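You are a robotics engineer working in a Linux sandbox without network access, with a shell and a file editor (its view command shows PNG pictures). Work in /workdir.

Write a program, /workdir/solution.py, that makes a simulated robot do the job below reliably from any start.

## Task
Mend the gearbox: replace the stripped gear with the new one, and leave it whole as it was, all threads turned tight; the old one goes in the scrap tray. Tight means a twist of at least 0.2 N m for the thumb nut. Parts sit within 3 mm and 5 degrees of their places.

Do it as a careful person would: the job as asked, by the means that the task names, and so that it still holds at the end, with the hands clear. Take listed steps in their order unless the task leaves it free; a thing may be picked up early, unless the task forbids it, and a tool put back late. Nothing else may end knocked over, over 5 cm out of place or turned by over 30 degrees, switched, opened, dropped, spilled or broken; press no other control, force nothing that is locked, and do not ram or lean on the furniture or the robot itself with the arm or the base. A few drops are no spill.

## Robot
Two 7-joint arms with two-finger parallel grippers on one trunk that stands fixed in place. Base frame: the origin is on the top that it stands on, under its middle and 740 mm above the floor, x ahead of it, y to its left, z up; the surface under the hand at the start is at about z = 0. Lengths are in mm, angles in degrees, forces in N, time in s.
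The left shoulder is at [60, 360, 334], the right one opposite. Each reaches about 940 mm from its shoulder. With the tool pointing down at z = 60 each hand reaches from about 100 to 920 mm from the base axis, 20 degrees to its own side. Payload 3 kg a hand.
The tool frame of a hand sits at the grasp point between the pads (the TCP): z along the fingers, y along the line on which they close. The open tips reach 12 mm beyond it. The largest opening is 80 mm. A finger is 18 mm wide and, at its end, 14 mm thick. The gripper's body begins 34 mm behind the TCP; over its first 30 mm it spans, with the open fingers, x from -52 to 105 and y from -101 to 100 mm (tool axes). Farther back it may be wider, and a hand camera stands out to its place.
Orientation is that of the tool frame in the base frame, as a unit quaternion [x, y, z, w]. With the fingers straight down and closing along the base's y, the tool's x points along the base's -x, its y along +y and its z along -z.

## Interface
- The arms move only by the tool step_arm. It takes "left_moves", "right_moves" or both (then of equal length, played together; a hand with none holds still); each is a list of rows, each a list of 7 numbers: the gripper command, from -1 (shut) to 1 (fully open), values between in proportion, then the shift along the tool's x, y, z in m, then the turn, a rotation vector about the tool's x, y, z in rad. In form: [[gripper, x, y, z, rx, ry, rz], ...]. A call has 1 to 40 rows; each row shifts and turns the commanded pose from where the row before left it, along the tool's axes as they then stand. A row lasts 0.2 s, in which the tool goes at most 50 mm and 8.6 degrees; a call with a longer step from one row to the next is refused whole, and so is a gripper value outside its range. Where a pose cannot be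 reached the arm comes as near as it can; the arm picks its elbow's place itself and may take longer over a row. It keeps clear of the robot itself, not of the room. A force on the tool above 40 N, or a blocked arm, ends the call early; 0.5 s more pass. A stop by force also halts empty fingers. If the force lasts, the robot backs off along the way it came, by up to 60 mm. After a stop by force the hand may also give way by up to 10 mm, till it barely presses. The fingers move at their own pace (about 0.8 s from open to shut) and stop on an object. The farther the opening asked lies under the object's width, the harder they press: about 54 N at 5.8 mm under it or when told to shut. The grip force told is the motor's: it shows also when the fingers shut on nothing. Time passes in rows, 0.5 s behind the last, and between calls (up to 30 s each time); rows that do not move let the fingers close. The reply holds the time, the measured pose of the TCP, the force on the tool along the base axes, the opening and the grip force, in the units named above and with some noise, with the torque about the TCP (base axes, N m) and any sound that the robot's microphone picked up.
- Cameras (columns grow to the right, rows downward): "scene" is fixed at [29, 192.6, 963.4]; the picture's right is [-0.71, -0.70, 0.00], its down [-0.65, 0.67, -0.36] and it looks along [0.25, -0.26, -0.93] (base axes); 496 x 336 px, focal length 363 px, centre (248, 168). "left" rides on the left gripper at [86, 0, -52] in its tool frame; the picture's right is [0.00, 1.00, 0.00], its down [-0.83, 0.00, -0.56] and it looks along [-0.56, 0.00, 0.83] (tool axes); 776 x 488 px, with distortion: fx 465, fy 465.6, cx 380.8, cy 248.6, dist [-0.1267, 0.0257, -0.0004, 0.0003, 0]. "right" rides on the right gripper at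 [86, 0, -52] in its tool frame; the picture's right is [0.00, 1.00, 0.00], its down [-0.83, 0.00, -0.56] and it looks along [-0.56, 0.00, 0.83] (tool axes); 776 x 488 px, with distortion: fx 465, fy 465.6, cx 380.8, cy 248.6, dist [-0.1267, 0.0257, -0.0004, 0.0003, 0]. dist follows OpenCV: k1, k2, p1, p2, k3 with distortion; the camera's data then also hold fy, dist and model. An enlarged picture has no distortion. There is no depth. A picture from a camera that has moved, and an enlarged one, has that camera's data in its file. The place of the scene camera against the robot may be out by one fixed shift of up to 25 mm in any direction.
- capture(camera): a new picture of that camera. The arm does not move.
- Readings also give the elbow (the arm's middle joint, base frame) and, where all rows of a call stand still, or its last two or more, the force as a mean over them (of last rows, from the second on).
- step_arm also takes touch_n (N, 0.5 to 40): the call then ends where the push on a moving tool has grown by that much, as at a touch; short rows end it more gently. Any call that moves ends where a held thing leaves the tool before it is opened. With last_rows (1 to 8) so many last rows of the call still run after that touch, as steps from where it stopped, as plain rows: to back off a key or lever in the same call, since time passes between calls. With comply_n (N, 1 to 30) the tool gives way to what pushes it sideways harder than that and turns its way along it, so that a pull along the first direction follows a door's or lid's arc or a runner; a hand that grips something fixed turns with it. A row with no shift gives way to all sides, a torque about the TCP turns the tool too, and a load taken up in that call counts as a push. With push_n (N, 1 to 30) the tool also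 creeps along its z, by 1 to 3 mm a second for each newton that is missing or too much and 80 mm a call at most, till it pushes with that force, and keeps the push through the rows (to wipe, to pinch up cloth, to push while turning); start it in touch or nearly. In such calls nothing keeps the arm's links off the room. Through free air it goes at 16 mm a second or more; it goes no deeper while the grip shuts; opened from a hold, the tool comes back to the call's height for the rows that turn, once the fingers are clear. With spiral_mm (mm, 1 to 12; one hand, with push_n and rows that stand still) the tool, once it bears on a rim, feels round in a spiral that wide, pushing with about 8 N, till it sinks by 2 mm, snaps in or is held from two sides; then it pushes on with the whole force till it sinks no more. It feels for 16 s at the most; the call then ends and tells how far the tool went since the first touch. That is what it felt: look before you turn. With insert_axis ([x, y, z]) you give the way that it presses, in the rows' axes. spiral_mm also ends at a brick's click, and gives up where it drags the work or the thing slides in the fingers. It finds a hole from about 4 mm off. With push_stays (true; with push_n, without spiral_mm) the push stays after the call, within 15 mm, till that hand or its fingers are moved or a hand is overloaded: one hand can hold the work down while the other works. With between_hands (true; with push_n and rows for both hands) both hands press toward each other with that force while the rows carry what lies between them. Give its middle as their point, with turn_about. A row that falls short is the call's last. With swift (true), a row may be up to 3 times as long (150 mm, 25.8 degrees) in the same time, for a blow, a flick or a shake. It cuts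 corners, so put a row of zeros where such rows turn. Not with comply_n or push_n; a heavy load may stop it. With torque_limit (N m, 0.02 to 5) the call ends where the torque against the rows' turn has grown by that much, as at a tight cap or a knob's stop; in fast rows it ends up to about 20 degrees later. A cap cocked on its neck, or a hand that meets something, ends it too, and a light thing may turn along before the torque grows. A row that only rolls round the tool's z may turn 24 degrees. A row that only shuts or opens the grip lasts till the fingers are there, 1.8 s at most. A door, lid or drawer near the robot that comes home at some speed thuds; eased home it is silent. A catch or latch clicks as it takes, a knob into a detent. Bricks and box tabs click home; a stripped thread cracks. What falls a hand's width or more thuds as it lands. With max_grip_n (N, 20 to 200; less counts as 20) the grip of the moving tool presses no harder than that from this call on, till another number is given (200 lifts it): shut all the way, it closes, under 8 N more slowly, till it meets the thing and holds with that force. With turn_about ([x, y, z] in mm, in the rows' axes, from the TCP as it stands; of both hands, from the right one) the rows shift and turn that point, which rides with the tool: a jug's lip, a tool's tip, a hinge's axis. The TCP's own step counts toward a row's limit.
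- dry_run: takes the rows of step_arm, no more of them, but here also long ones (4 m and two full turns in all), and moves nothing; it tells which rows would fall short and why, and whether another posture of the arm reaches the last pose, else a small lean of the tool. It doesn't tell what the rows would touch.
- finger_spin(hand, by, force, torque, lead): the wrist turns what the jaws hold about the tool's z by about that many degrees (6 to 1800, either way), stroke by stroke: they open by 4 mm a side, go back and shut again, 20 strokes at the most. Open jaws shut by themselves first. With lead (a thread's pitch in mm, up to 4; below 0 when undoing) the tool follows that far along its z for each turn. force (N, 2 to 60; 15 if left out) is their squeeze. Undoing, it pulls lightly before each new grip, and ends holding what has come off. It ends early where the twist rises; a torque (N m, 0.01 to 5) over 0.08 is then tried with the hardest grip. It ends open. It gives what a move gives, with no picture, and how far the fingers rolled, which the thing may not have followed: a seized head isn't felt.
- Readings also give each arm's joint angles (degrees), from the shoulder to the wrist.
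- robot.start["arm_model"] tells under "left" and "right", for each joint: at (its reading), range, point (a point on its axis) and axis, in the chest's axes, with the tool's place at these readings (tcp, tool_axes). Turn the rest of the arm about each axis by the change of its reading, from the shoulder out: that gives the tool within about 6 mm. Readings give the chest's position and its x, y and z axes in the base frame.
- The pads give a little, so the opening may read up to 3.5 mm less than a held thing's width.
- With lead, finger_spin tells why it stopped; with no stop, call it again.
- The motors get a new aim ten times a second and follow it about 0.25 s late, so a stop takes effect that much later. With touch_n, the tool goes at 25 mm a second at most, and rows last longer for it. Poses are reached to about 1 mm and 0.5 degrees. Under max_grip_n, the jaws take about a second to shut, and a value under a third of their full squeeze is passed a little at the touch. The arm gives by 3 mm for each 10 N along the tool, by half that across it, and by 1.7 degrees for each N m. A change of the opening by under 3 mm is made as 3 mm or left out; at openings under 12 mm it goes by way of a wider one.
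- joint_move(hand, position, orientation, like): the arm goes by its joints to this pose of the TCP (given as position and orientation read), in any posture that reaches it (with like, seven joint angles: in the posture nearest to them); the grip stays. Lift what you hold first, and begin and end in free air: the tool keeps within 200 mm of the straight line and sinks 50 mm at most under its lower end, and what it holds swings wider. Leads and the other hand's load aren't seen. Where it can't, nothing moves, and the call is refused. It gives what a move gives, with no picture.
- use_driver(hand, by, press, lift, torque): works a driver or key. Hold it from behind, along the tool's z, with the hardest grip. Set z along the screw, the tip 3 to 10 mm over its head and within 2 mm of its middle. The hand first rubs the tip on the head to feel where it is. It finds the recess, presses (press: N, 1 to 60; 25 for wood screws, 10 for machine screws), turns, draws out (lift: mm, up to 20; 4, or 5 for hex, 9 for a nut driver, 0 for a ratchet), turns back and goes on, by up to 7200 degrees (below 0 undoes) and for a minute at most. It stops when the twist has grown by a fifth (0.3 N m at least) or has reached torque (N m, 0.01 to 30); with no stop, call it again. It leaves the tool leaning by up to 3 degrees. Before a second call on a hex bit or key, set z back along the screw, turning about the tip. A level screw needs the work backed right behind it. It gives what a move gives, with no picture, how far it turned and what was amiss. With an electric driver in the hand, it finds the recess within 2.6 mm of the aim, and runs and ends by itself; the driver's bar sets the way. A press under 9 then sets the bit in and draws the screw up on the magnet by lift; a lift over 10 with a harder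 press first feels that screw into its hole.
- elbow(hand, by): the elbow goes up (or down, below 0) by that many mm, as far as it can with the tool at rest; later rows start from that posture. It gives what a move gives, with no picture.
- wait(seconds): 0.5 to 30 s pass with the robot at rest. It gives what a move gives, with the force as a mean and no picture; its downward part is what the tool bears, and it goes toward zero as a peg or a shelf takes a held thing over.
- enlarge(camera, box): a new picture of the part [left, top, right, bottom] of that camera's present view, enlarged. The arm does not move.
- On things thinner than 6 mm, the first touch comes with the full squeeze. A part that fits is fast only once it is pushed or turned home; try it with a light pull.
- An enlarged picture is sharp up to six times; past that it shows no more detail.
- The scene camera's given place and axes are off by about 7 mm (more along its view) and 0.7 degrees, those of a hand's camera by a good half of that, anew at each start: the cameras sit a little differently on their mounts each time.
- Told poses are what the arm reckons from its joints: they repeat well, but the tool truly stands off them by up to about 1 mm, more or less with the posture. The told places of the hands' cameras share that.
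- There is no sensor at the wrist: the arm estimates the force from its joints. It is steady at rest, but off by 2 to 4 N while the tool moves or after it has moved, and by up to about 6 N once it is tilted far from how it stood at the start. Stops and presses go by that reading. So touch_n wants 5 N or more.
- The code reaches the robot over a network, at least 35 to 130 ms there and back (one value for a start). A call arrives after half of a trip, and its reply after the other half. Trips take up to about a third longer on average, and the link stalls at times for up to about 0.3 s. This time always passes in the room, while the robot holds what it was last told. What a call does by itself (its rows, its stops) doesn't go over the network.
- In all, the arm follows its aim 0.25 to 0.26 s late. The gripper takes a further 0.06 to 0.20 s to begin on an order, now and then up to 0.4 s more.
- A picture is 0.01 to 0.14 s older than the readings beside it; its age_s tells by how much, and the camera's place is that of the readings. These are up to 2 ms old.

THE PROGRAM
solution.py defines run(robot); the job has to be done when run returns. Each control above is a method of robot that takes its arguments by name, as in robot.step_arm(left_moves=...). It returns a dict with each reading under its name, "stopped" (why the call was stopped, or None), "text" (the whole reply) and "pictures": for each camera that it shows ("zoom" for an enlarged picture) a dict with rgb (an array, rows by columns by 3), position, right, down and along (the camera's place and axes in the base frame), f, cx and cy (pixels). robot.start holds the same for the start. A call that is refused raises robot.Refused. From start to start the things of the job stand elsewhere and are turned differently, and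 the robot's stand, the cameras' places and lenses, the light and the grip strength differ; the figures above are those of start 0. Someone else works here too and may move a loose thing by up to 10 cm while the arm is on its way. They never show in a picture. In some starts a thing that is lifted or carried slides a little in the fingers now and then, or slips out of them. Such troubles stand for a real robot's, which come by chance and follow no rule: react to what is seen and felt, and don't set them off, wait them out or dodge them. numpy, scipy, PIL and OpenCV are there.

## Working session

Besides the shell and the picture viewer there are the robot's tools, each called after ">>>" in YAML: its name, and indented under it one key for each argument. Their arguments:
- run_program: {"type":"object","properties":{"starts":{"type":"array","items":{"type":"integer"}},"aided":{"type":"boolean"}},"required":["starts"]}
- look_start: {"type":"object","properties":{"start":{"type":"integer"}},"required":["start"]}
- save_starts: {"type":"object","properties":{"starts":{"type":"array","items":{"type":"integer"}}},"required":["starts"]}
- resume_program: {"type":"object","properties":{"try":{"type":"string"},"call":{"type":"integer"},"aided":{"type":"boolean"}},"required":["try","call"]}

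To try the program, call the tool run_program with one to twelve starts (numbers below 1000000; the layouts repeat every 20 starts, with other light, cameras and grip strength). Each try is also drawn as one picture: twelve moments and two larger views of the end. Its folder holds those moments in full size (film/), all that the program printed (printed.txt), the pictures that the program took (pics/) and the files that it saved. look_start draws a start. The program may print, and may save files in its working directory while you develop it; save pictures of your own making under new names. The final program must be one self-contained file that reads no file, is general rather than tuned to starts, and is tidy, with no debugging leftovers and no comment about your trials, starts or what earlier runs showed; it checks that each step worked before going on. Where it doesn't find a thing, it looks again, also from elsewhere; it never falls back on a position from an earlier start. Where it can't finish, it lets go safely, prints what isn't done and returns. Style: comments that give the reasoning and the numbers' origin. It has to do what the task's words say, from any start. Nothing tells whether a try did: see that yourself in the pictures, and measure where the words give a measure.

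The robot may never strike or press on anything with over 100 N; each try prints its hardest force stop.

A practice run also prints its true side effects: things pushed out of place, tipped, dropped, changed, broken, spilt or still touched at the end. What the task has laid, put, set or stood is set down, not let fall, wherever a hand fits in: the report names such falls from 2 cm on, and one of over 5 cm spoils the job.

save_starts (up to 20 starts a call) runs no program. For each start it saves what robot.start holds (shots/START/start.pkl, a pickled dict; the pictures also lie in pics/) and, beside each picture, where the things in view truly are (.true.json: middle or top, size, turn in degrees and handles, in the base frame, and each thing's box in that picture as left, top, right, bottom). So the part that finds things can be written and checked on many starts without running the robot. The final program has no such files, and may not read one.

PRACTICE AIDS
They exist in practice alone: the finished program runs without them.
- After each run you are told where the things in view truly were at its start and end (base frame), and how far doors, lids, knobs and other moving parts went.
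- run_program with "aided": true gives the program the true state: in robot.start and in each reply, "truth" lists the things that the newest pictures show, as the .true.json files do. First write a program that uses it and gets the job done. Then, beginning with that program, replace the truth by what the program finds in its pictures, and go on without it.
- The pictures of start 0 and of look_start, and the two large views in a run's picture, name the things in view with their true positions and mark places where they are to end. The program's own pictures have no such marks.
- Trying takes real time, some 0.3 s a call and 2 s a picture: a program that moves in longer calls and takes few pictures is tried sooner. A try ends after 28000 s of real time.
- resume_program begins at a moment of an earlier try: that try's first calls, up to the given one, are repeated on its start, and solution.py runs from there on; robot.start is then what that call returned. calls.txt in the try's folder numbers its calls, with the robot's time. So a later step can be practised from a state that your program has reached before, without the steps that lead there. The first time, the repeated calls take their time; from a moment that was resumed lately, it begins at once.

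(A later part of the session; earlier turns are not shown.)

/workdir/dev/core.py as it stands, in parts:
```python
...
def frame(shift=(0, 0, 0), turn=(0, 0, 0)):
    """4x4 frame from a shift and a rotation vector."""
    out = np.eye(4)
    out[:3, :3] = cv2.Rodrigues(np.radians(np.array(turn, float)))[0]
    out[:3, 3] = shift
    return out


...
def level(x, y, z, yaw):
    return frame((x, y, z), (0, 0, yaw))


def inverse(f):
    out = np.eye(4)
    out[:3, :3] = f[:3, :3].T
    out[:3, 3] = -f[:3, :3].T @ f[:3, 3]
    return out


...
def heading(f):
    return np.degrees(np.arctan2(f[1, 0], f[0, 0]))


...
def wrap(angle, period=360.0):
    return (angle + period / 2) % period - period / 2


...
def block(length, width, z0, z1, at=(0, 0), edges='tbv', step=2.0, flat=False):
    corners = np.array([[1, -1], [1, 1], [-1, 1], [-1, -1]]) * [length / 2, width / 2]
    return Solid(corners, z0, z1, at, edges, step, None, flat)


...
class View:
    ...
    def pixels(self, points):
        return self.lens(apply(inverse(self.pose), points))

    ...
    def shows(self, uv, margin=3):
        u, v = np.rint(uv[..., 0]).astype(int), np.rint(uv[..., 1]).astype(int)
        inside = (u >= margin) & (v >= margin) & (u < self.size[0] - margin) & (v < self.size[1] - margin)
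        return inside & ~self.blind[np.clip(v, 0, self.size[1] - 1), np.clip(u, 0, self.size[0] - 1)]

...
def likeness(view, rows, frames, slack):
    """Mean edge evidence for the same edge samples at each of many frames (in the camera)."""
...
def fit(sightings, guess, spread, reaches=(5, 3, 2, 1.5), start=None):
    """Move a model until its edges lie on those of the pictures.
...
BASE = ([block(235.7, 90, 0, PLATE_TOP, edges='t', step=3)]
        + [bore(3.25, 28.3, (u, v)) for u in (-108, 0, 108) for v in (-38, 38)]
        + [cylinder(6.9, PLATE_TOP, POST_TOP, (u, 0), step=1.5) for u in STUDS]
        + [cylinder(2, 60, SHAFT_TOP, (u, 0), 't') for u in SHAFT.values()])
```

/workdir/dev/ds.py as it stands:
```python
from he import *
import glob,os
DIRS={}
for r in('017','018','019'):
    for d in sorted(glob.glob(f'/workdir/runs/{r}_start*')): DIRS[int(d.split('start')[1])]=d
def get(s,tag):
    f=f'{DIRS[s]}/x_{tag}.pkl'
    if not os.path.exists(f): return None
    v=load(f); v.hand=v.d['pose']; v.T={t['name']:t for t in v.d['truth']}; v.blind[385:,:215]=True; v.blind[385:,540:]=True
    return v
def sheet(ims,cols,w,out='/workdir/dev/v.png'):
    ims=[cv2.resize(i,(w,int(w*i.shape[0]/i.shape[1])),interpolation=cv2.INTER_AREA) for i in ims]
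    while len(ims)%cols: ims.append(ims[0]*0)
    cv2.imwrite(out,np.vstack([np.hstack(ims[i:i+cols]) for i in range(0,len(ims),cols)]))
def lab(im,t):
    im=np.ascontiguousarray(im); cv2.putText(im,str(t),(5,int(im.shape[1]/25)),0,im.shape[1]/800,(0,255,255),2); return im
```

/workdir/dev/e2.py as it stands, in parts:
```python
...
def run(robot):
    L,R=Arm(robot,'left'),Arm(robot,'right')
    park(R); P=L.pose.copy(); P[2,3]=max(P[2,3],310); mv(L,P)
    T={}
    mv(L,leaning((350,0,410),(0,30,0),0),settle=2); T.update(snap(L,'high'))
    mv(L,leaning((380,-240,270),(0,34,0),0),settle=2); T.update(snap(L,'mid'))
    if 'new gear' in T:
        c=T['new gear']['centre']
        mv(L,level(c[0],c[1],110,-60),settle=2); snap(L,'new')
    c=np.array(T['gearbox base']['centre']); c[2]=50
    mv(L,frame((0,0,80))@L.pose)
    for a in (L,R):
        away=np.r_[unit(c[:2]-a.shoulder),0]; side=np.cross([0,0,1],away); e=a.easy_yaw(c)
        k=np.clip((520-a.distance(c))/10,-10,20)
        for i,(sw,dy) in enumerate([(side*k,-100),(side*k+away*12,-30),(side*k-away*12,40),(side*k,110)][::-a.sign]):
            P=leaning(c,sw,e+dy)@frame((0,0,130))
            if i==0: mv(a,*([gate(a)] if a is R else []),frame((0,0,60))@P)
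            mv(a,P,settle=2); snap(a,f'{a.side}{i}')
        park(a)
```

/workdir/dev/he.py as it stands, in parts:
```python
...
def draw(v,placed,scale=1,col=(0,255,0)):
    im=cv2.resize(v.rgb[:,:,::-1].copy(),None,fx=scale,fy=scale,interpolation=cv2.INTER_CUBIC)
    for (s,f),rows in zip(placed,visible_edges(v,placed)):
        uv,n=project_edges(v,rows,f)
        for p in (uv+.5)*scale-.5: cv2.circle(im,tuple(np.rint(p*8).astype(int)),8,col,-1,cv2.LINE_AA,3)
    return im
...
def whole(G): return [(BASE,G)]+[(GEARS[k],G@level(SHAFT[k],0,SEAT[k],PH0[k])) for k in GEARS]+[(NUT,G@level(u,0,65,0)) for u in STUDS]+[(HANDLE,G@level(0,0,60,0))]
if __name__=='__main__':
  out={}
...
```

View /workdir/dev/v1.png

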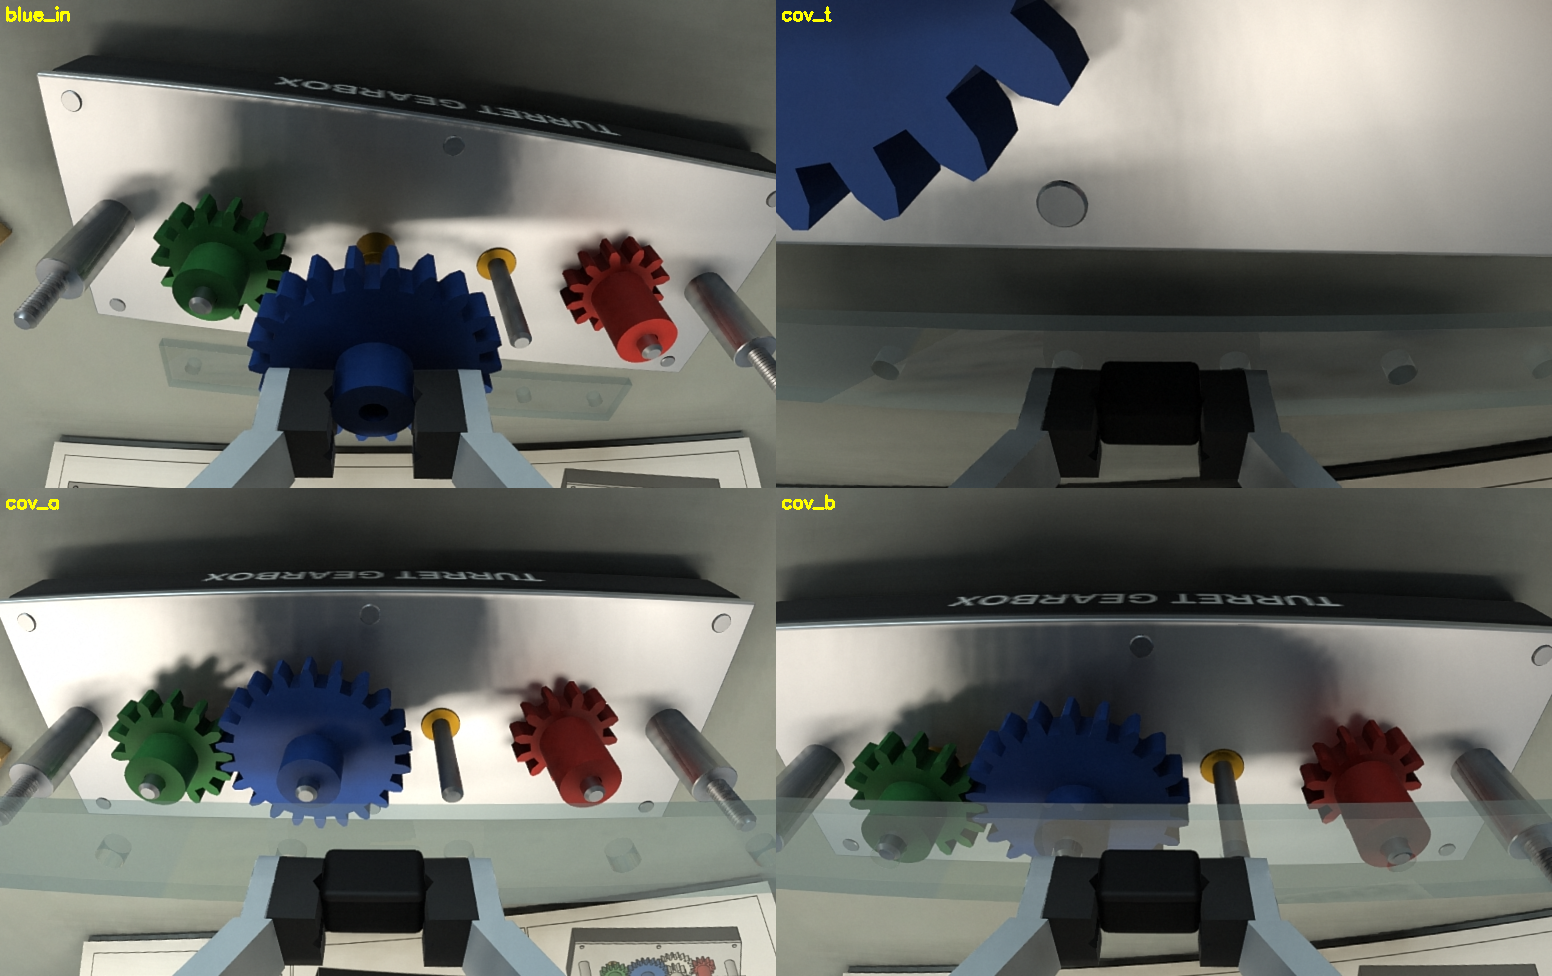

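View /workdir/dev/v.png

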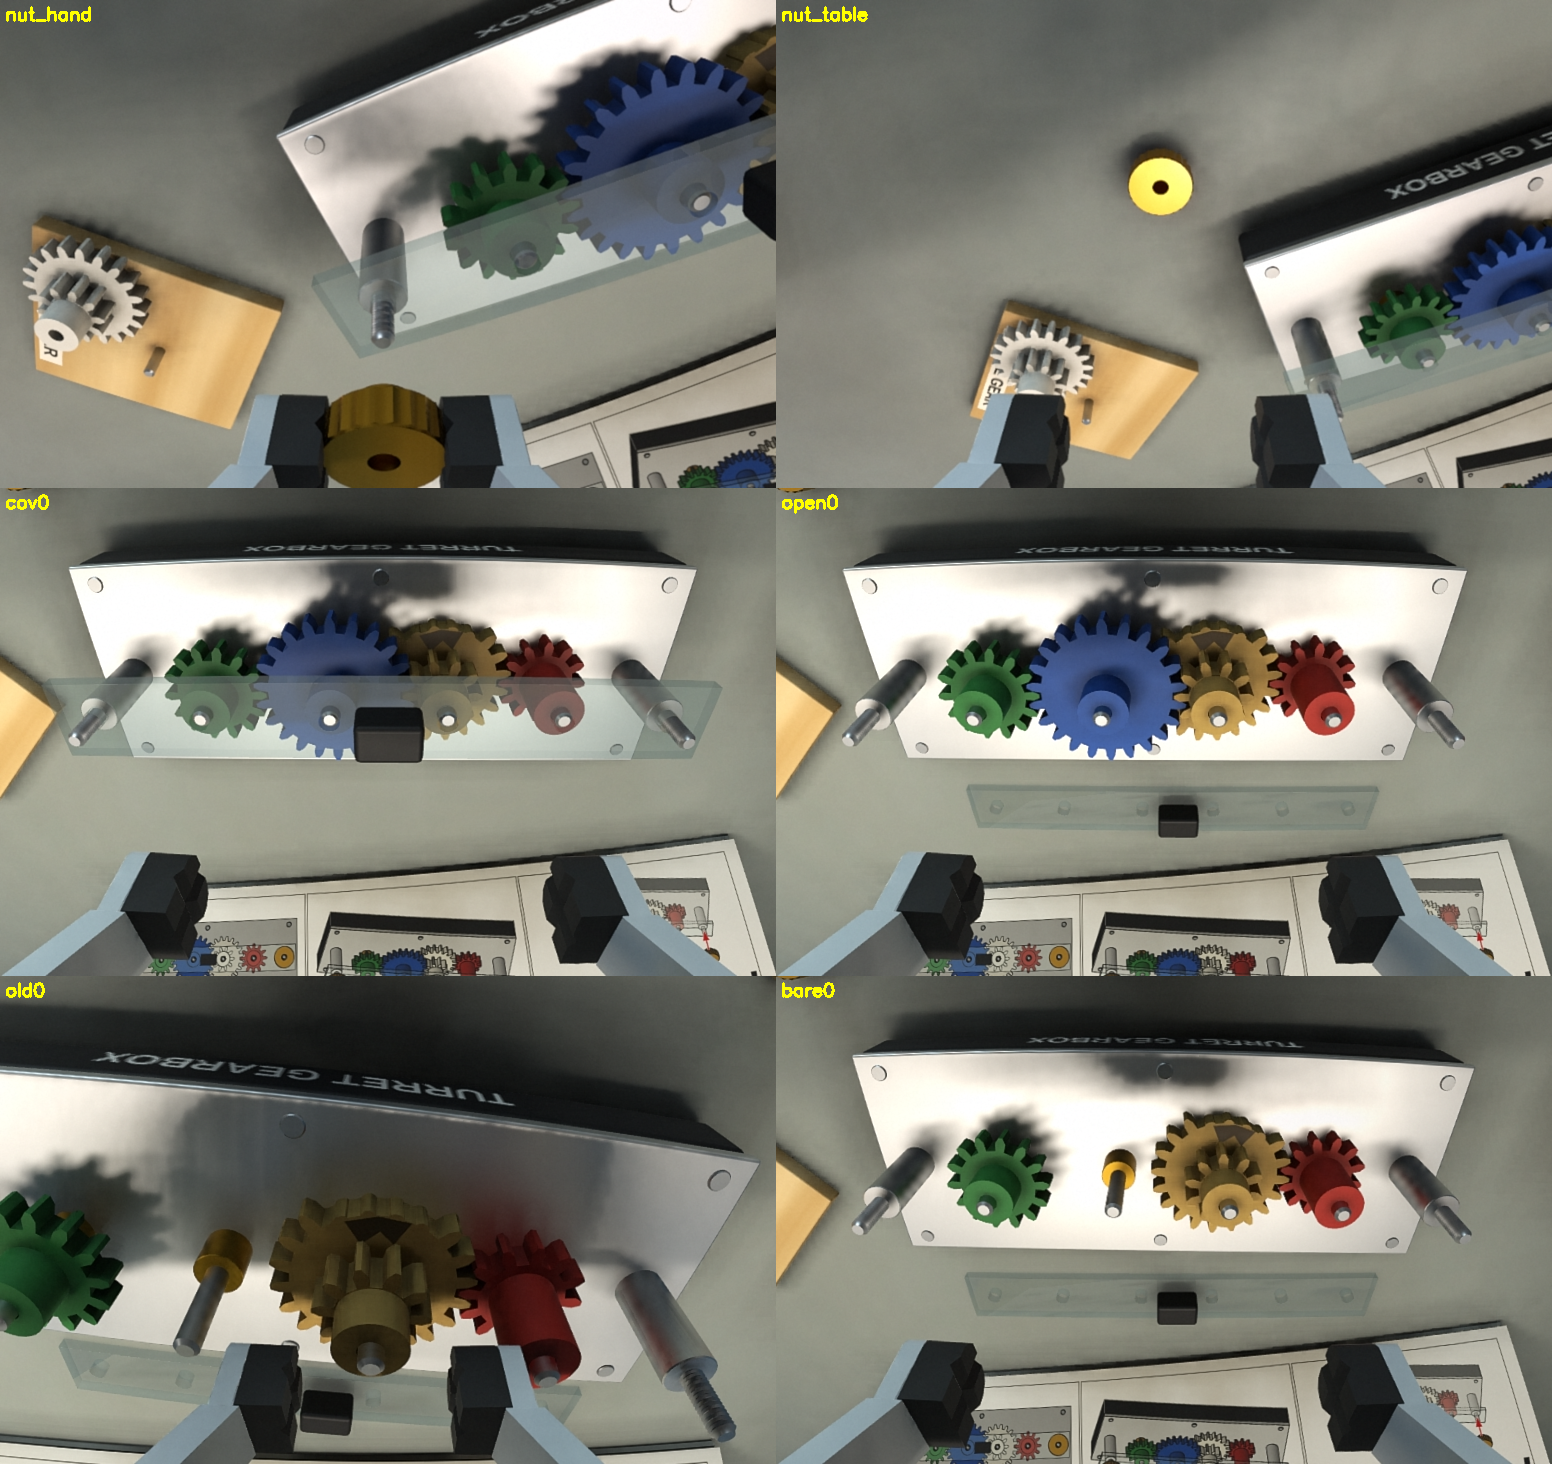

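```bash
cd /workdir/dev && cat > t5.py <<'E'
from ds import *
import time
def grid(*axes): return np.stack(np.meshgrid(*axes,indexing='ij'),-1).reshape(-1,len(axes))
def spread_over(attitudes,shifts):
    poses=np.repeat(np.array(attitudes,np.float32)[:,None],len(shifts),1); poses[...,:shifts.shape[1],3]+=shifts
    return poses.reshape(-1,4,4)
def distinct(poses,scores,count,apart):
    out=[]
    for _ in range(count):
        k=scores.argmax(); out.append(poses[k].astype(float))
        scores=np.where(np.linalg.norm(poses[:,:3,3]-poses[k,:3,3],axis=1)<apart,-9,scores)
    return out
def sweep(view,outline,attitudes,count=3):
    places=grid(np.arange(120,560,7.),np.arange(-450,451,7.))
    places=places[view.shows(view.pixels(np.c_[places,np.zeros(len(places))]))]
    poses=spread_over(attitudes,places)
    rows=outline.rows[::max(1,len(outline.rows)//32)]
    sc=likeness(view,rows,inverse(view.pose).astype(np.float32)@poses,4)
    return distinct(poses,sc,count,30)
TRAY=[block(130,130,0,28,edges='t',step=4)]; BOARD=[block(100,110,0,9,edges='t',step=4)]
SHEET=[block(297,420,-1,0,(148.5,0),'t',6)]
def settle(v,lay,P,spread,reaches=(6,4,3,2,1.5)):
    C=inverse(v.pose)
    x,s=fit([(v,lambda x:lay(C@frame(x[:3])@P@frame(turn=x[3:])))],np.zeros(6),spread,reaches)
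    return frame(x[:3])@P@frame(turn=x[3:]),s[0]
if __name__=='__main__':
  ims=[]
  for s in range(20):
    v=get(s,'high'); t0=time.time(); C=inverse(v.pose); pl=[]; out=[]
    for name,sol,att in(('gearbox base',BASE,[level(0,0,0,a) for a in range(0,180,4)]),('scrap',TRAY,[level(0,0,0,a) for a in range(0,90,6)]),('gear board',BOARD,[level(0,0,0,a) for a in range(0,180,8)]),('gearbox leaflet',SHEET,[level(0,0,0,a)@frame(turn=(0,-63,0)) for a in range(-30,31,2)])):
        lay=whole if sol is BASE else (lambda G:[(sol,G)])
        R=[]
        for P in sweep(v,sol[0],att):
            for Q in ([P,P@level(0,0,0,180)] if sol is BASE else [P]):
                Q,su=settle(v,lay,Q,[10,10,3,.5,.5,5]); R.append((sum(n*k for n,k in su)/sum(n for n,k in su),Q))
        R.sort(key=lambda r:-r[0]); Q=R[0][1]; pl+=lay(C@Q)
        t=v.T.get(name); e=(Q[:2,3]-t.get('centre',t.get('top'))[:2]).round() if t else None
        out.append(f"{name[-5:]} {[round(float(r[0]),2) for r in R[:3]]} {e} z{Q[2,3]:.0f} {wrap(heading(Q)-t['yaw'],360 if sol is BASE else 90) if t else 0:.0f}")
    print(s,' | '.join(out),f'{time.time()-t0:.1f}s')
    ims.append(lab(draw(v,pl),s))
  sheet(ims,4,480)
E
python t5.py
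```

```text
0  base [0.81, 0.55, 0.33] [-5.  3.] z3 0 | scrap [0.91, 0.56, 0.49] [-7.  7.] z-3 -1 | board [0.85, 0.61, 0.49] None z-2 0 | aflet [0.86, 0.3, 0.21] [-101.    2.] z1 2 4.1s
1  base [0.72, 0.51, 0.29] [ 6. -4.] z-7 -0 | scrap [0.51, 0.48, 0.47] [  5. -14.] z2 0 | board [0.8, 0.61, 0.6] [ 5. -4.] z-7 -0 | aflet [0.93, 0.38, 0.33] [-90.  -2.] z-1 1 4.0s
2  base [0.77, 0.51, 0.28] [-2. -2.] z-1 0 | scrap [0.91, 0.58, 0.48] [-4. -1.] z-3 0 | board [0.86, 0.5, 0.5] None z-4 0 | aflet [0.81, 0.28, 0.24] [-97.  -5.] z0 -1 4.0s
3  base [0.75, 0.5, 0.31] [ 2. -2.] z-8 0 | scrap [0.84, 0.54, 0.36] [ 2. -1.] z-12 -0 | board [0.8, 0.49, 0.48] None z-7 0 | aflet [0.85, 0.21, 0.19] [-94.  -5.] z-4 -2 4.0s
4  base [0.76, 0.51, 0.32] [ 2. -2.] z3 0 | scrap [0.86, 0.4, 0.37] [1. 4.] z-4 -0 | board [0.87, 0.57, 0.55] None z-1 0 | aflet [0.99, 0.29, 0.27] [-90. -12.] z0 0 4.0s
5  base [0.78, 0.5, 0.28] [1. 1.] z-1 -0 | scrap [0.88, 0.38, 0.33] [-1.  3.] z-9 0 | board [0.85, 0.72, 0.67] [ 1. -0.] z-1 0 | aflet [0.37, 0.36, 0.35] [-245.  -17.] z-1 -7 4.1s
6  base [0.7, 0.5, 0.24] [-5.  7.] z1 0 | scrap [0.86, 0.63, 0.47] [-5. 12.] z-8 -0 | board [0.88, 0.61, 0.56] None z-3 0 | aflet [0.99, 0.29, 0.25] [-101.    8.] z4 -1 3.9s
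7  base [0.72, 0.52, 0.28] [3. 1.] z4 -0 | scrap [0.84, 0.46, 0.41] [5. 1.] z1 0 | board [0.92, 0.51, 0.46] None z0 0 | aflet [0.91, 0.33, 0.28] [-89.   9.] z-6 -2 4.1s
8  base [0.71, 0.48, 0.25] [ 3. -0.] z6 -0 | scrap [0.96, 0.42, 0.39] [4. 8.] z-4 -1 | board [1.0, 0.57, 0.56] None z5 0 | aflet [0.35, 0.29, 0.24] [-362. -228.] z0 24 4.0s
9  base [0.73, 0.52, 0.27] [ 8. -4.] z7 -0 | scrap [0.89, 0.52, 0.42] [5. 1.] z-1 -0 | board [0.89, 0.65, 0.56] [ 9. -7.] z1 0 | aflet [0.38, 0.29, 0.23] [-214. -115.] z1 28 4.1s
10  base [0.7, 0.51, 0.29] [ 5. -0.] z-3 -0 | scrap [0.73, 0.63, 0.57] [3. 1.] z-5 -1 | board [0.93, 0.63, 0.58] [4. 0.] z-5 -0 | aflet [0.39, 0.32, 0.26] [-325.   53.] z-1 2 4.2s
11  base [0.51, 0.38, 0.29] [-2. -2.] z-4 -180 | scrap [0.7, 0.52, 0.36] [-4. -6.] z-1 -0 | board [0.92, 0.57, 0.55] None z-4 0 | aflet [0.34, 0.28, 0.25] [-282.   70.] z2 -24 4.3s
12  base [0.67, 0.49, 0.24] [ 1. -8.] z-2 1 | scrap [0.7, 0.49, 0.43] [ 0. -7.] z-4 0 | board [0.92, 0.6, 0.53] [ 2. -8.] z-2 0 | aflet [0.99, 0.4, 0.32] [-92.   8.] z-1 3 4.2s
13  base [0.67, 0.45, 0.24] [-0. -6.] z-5 -0 | scrap [0.92, 0.41, 0.38] [  5. -11.] z-0 -0 | board [0.88, 0.49, 0.45] None z-3 0 | aflet [0.94, 0.33, 0.18] [-96. -14.] z0 0 4.1s
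14  base [0.69, 0.46, 0.26] [-7. -1.] z-6 0 | scrap [0.83, 0.41, 0.37] [-8. -6.] z-2 -0 | board [0.92, 0.57, 0.51] None z-5 0 | aflet [0.26, 0.14, 0.14] [-355.  -45.] z1 -7 3.9s
15  base [0.72, 0.53, 0.28] [ 0. -1.] z2 0 | scrap [0.62, 0.41, 0.4] [-4.  0.] z-0 0 | board [0.92, 0.52, 0.49] None z-0 0 | aflet [0.28, 0.25, 0.16] [-324.  -37.] z-1 4 4.0s
16  base [0.73, 0.48, 0.31] [-2.  2.] z0 0 | scrap [0.93, 0.67, 0.41] [-3.  6.] z-5 0 | board [0.9, 0.5, 0.47] None z-3 0 | aflet [0.99, 0.38, 0.13] [-96.  -8.] z4 -1 3.9s
17  base [0.66, 0.47, 0.25] [-2. -2.] z-5 -0 | scrap [0.73, 0.52, 0.5] [-1. -3.] z-11 -0 | board [0.93, 0.71, 0.7] None z-4 0 | aflet [0.93, 0.23, 0.19] [-97. -16.] z0 2 3.8s
18  base [0.66, 0.45, 0.27] [1. 1.] z-1 -0 | scrap [0.91, 0.67, 0.56] [0. 3.] z-6 -0 | board [0.85, 0.6, 0.55] None z-2 0 | aflet [0.94, 0.36, 0.2] [-95.   1.] z2 1 3.9s
19  base [0.72, 0.49, 0.23] [-2. -0.] z2 1 | scrap [0.81, 0.5, 0.41] [-0. -3.] z4 0 | board [0.9, 0.69, 0.47] None z1 0 | aflet [0.85, 0.28, 0.24] [-96.  12.] z1 3 3.9s
```

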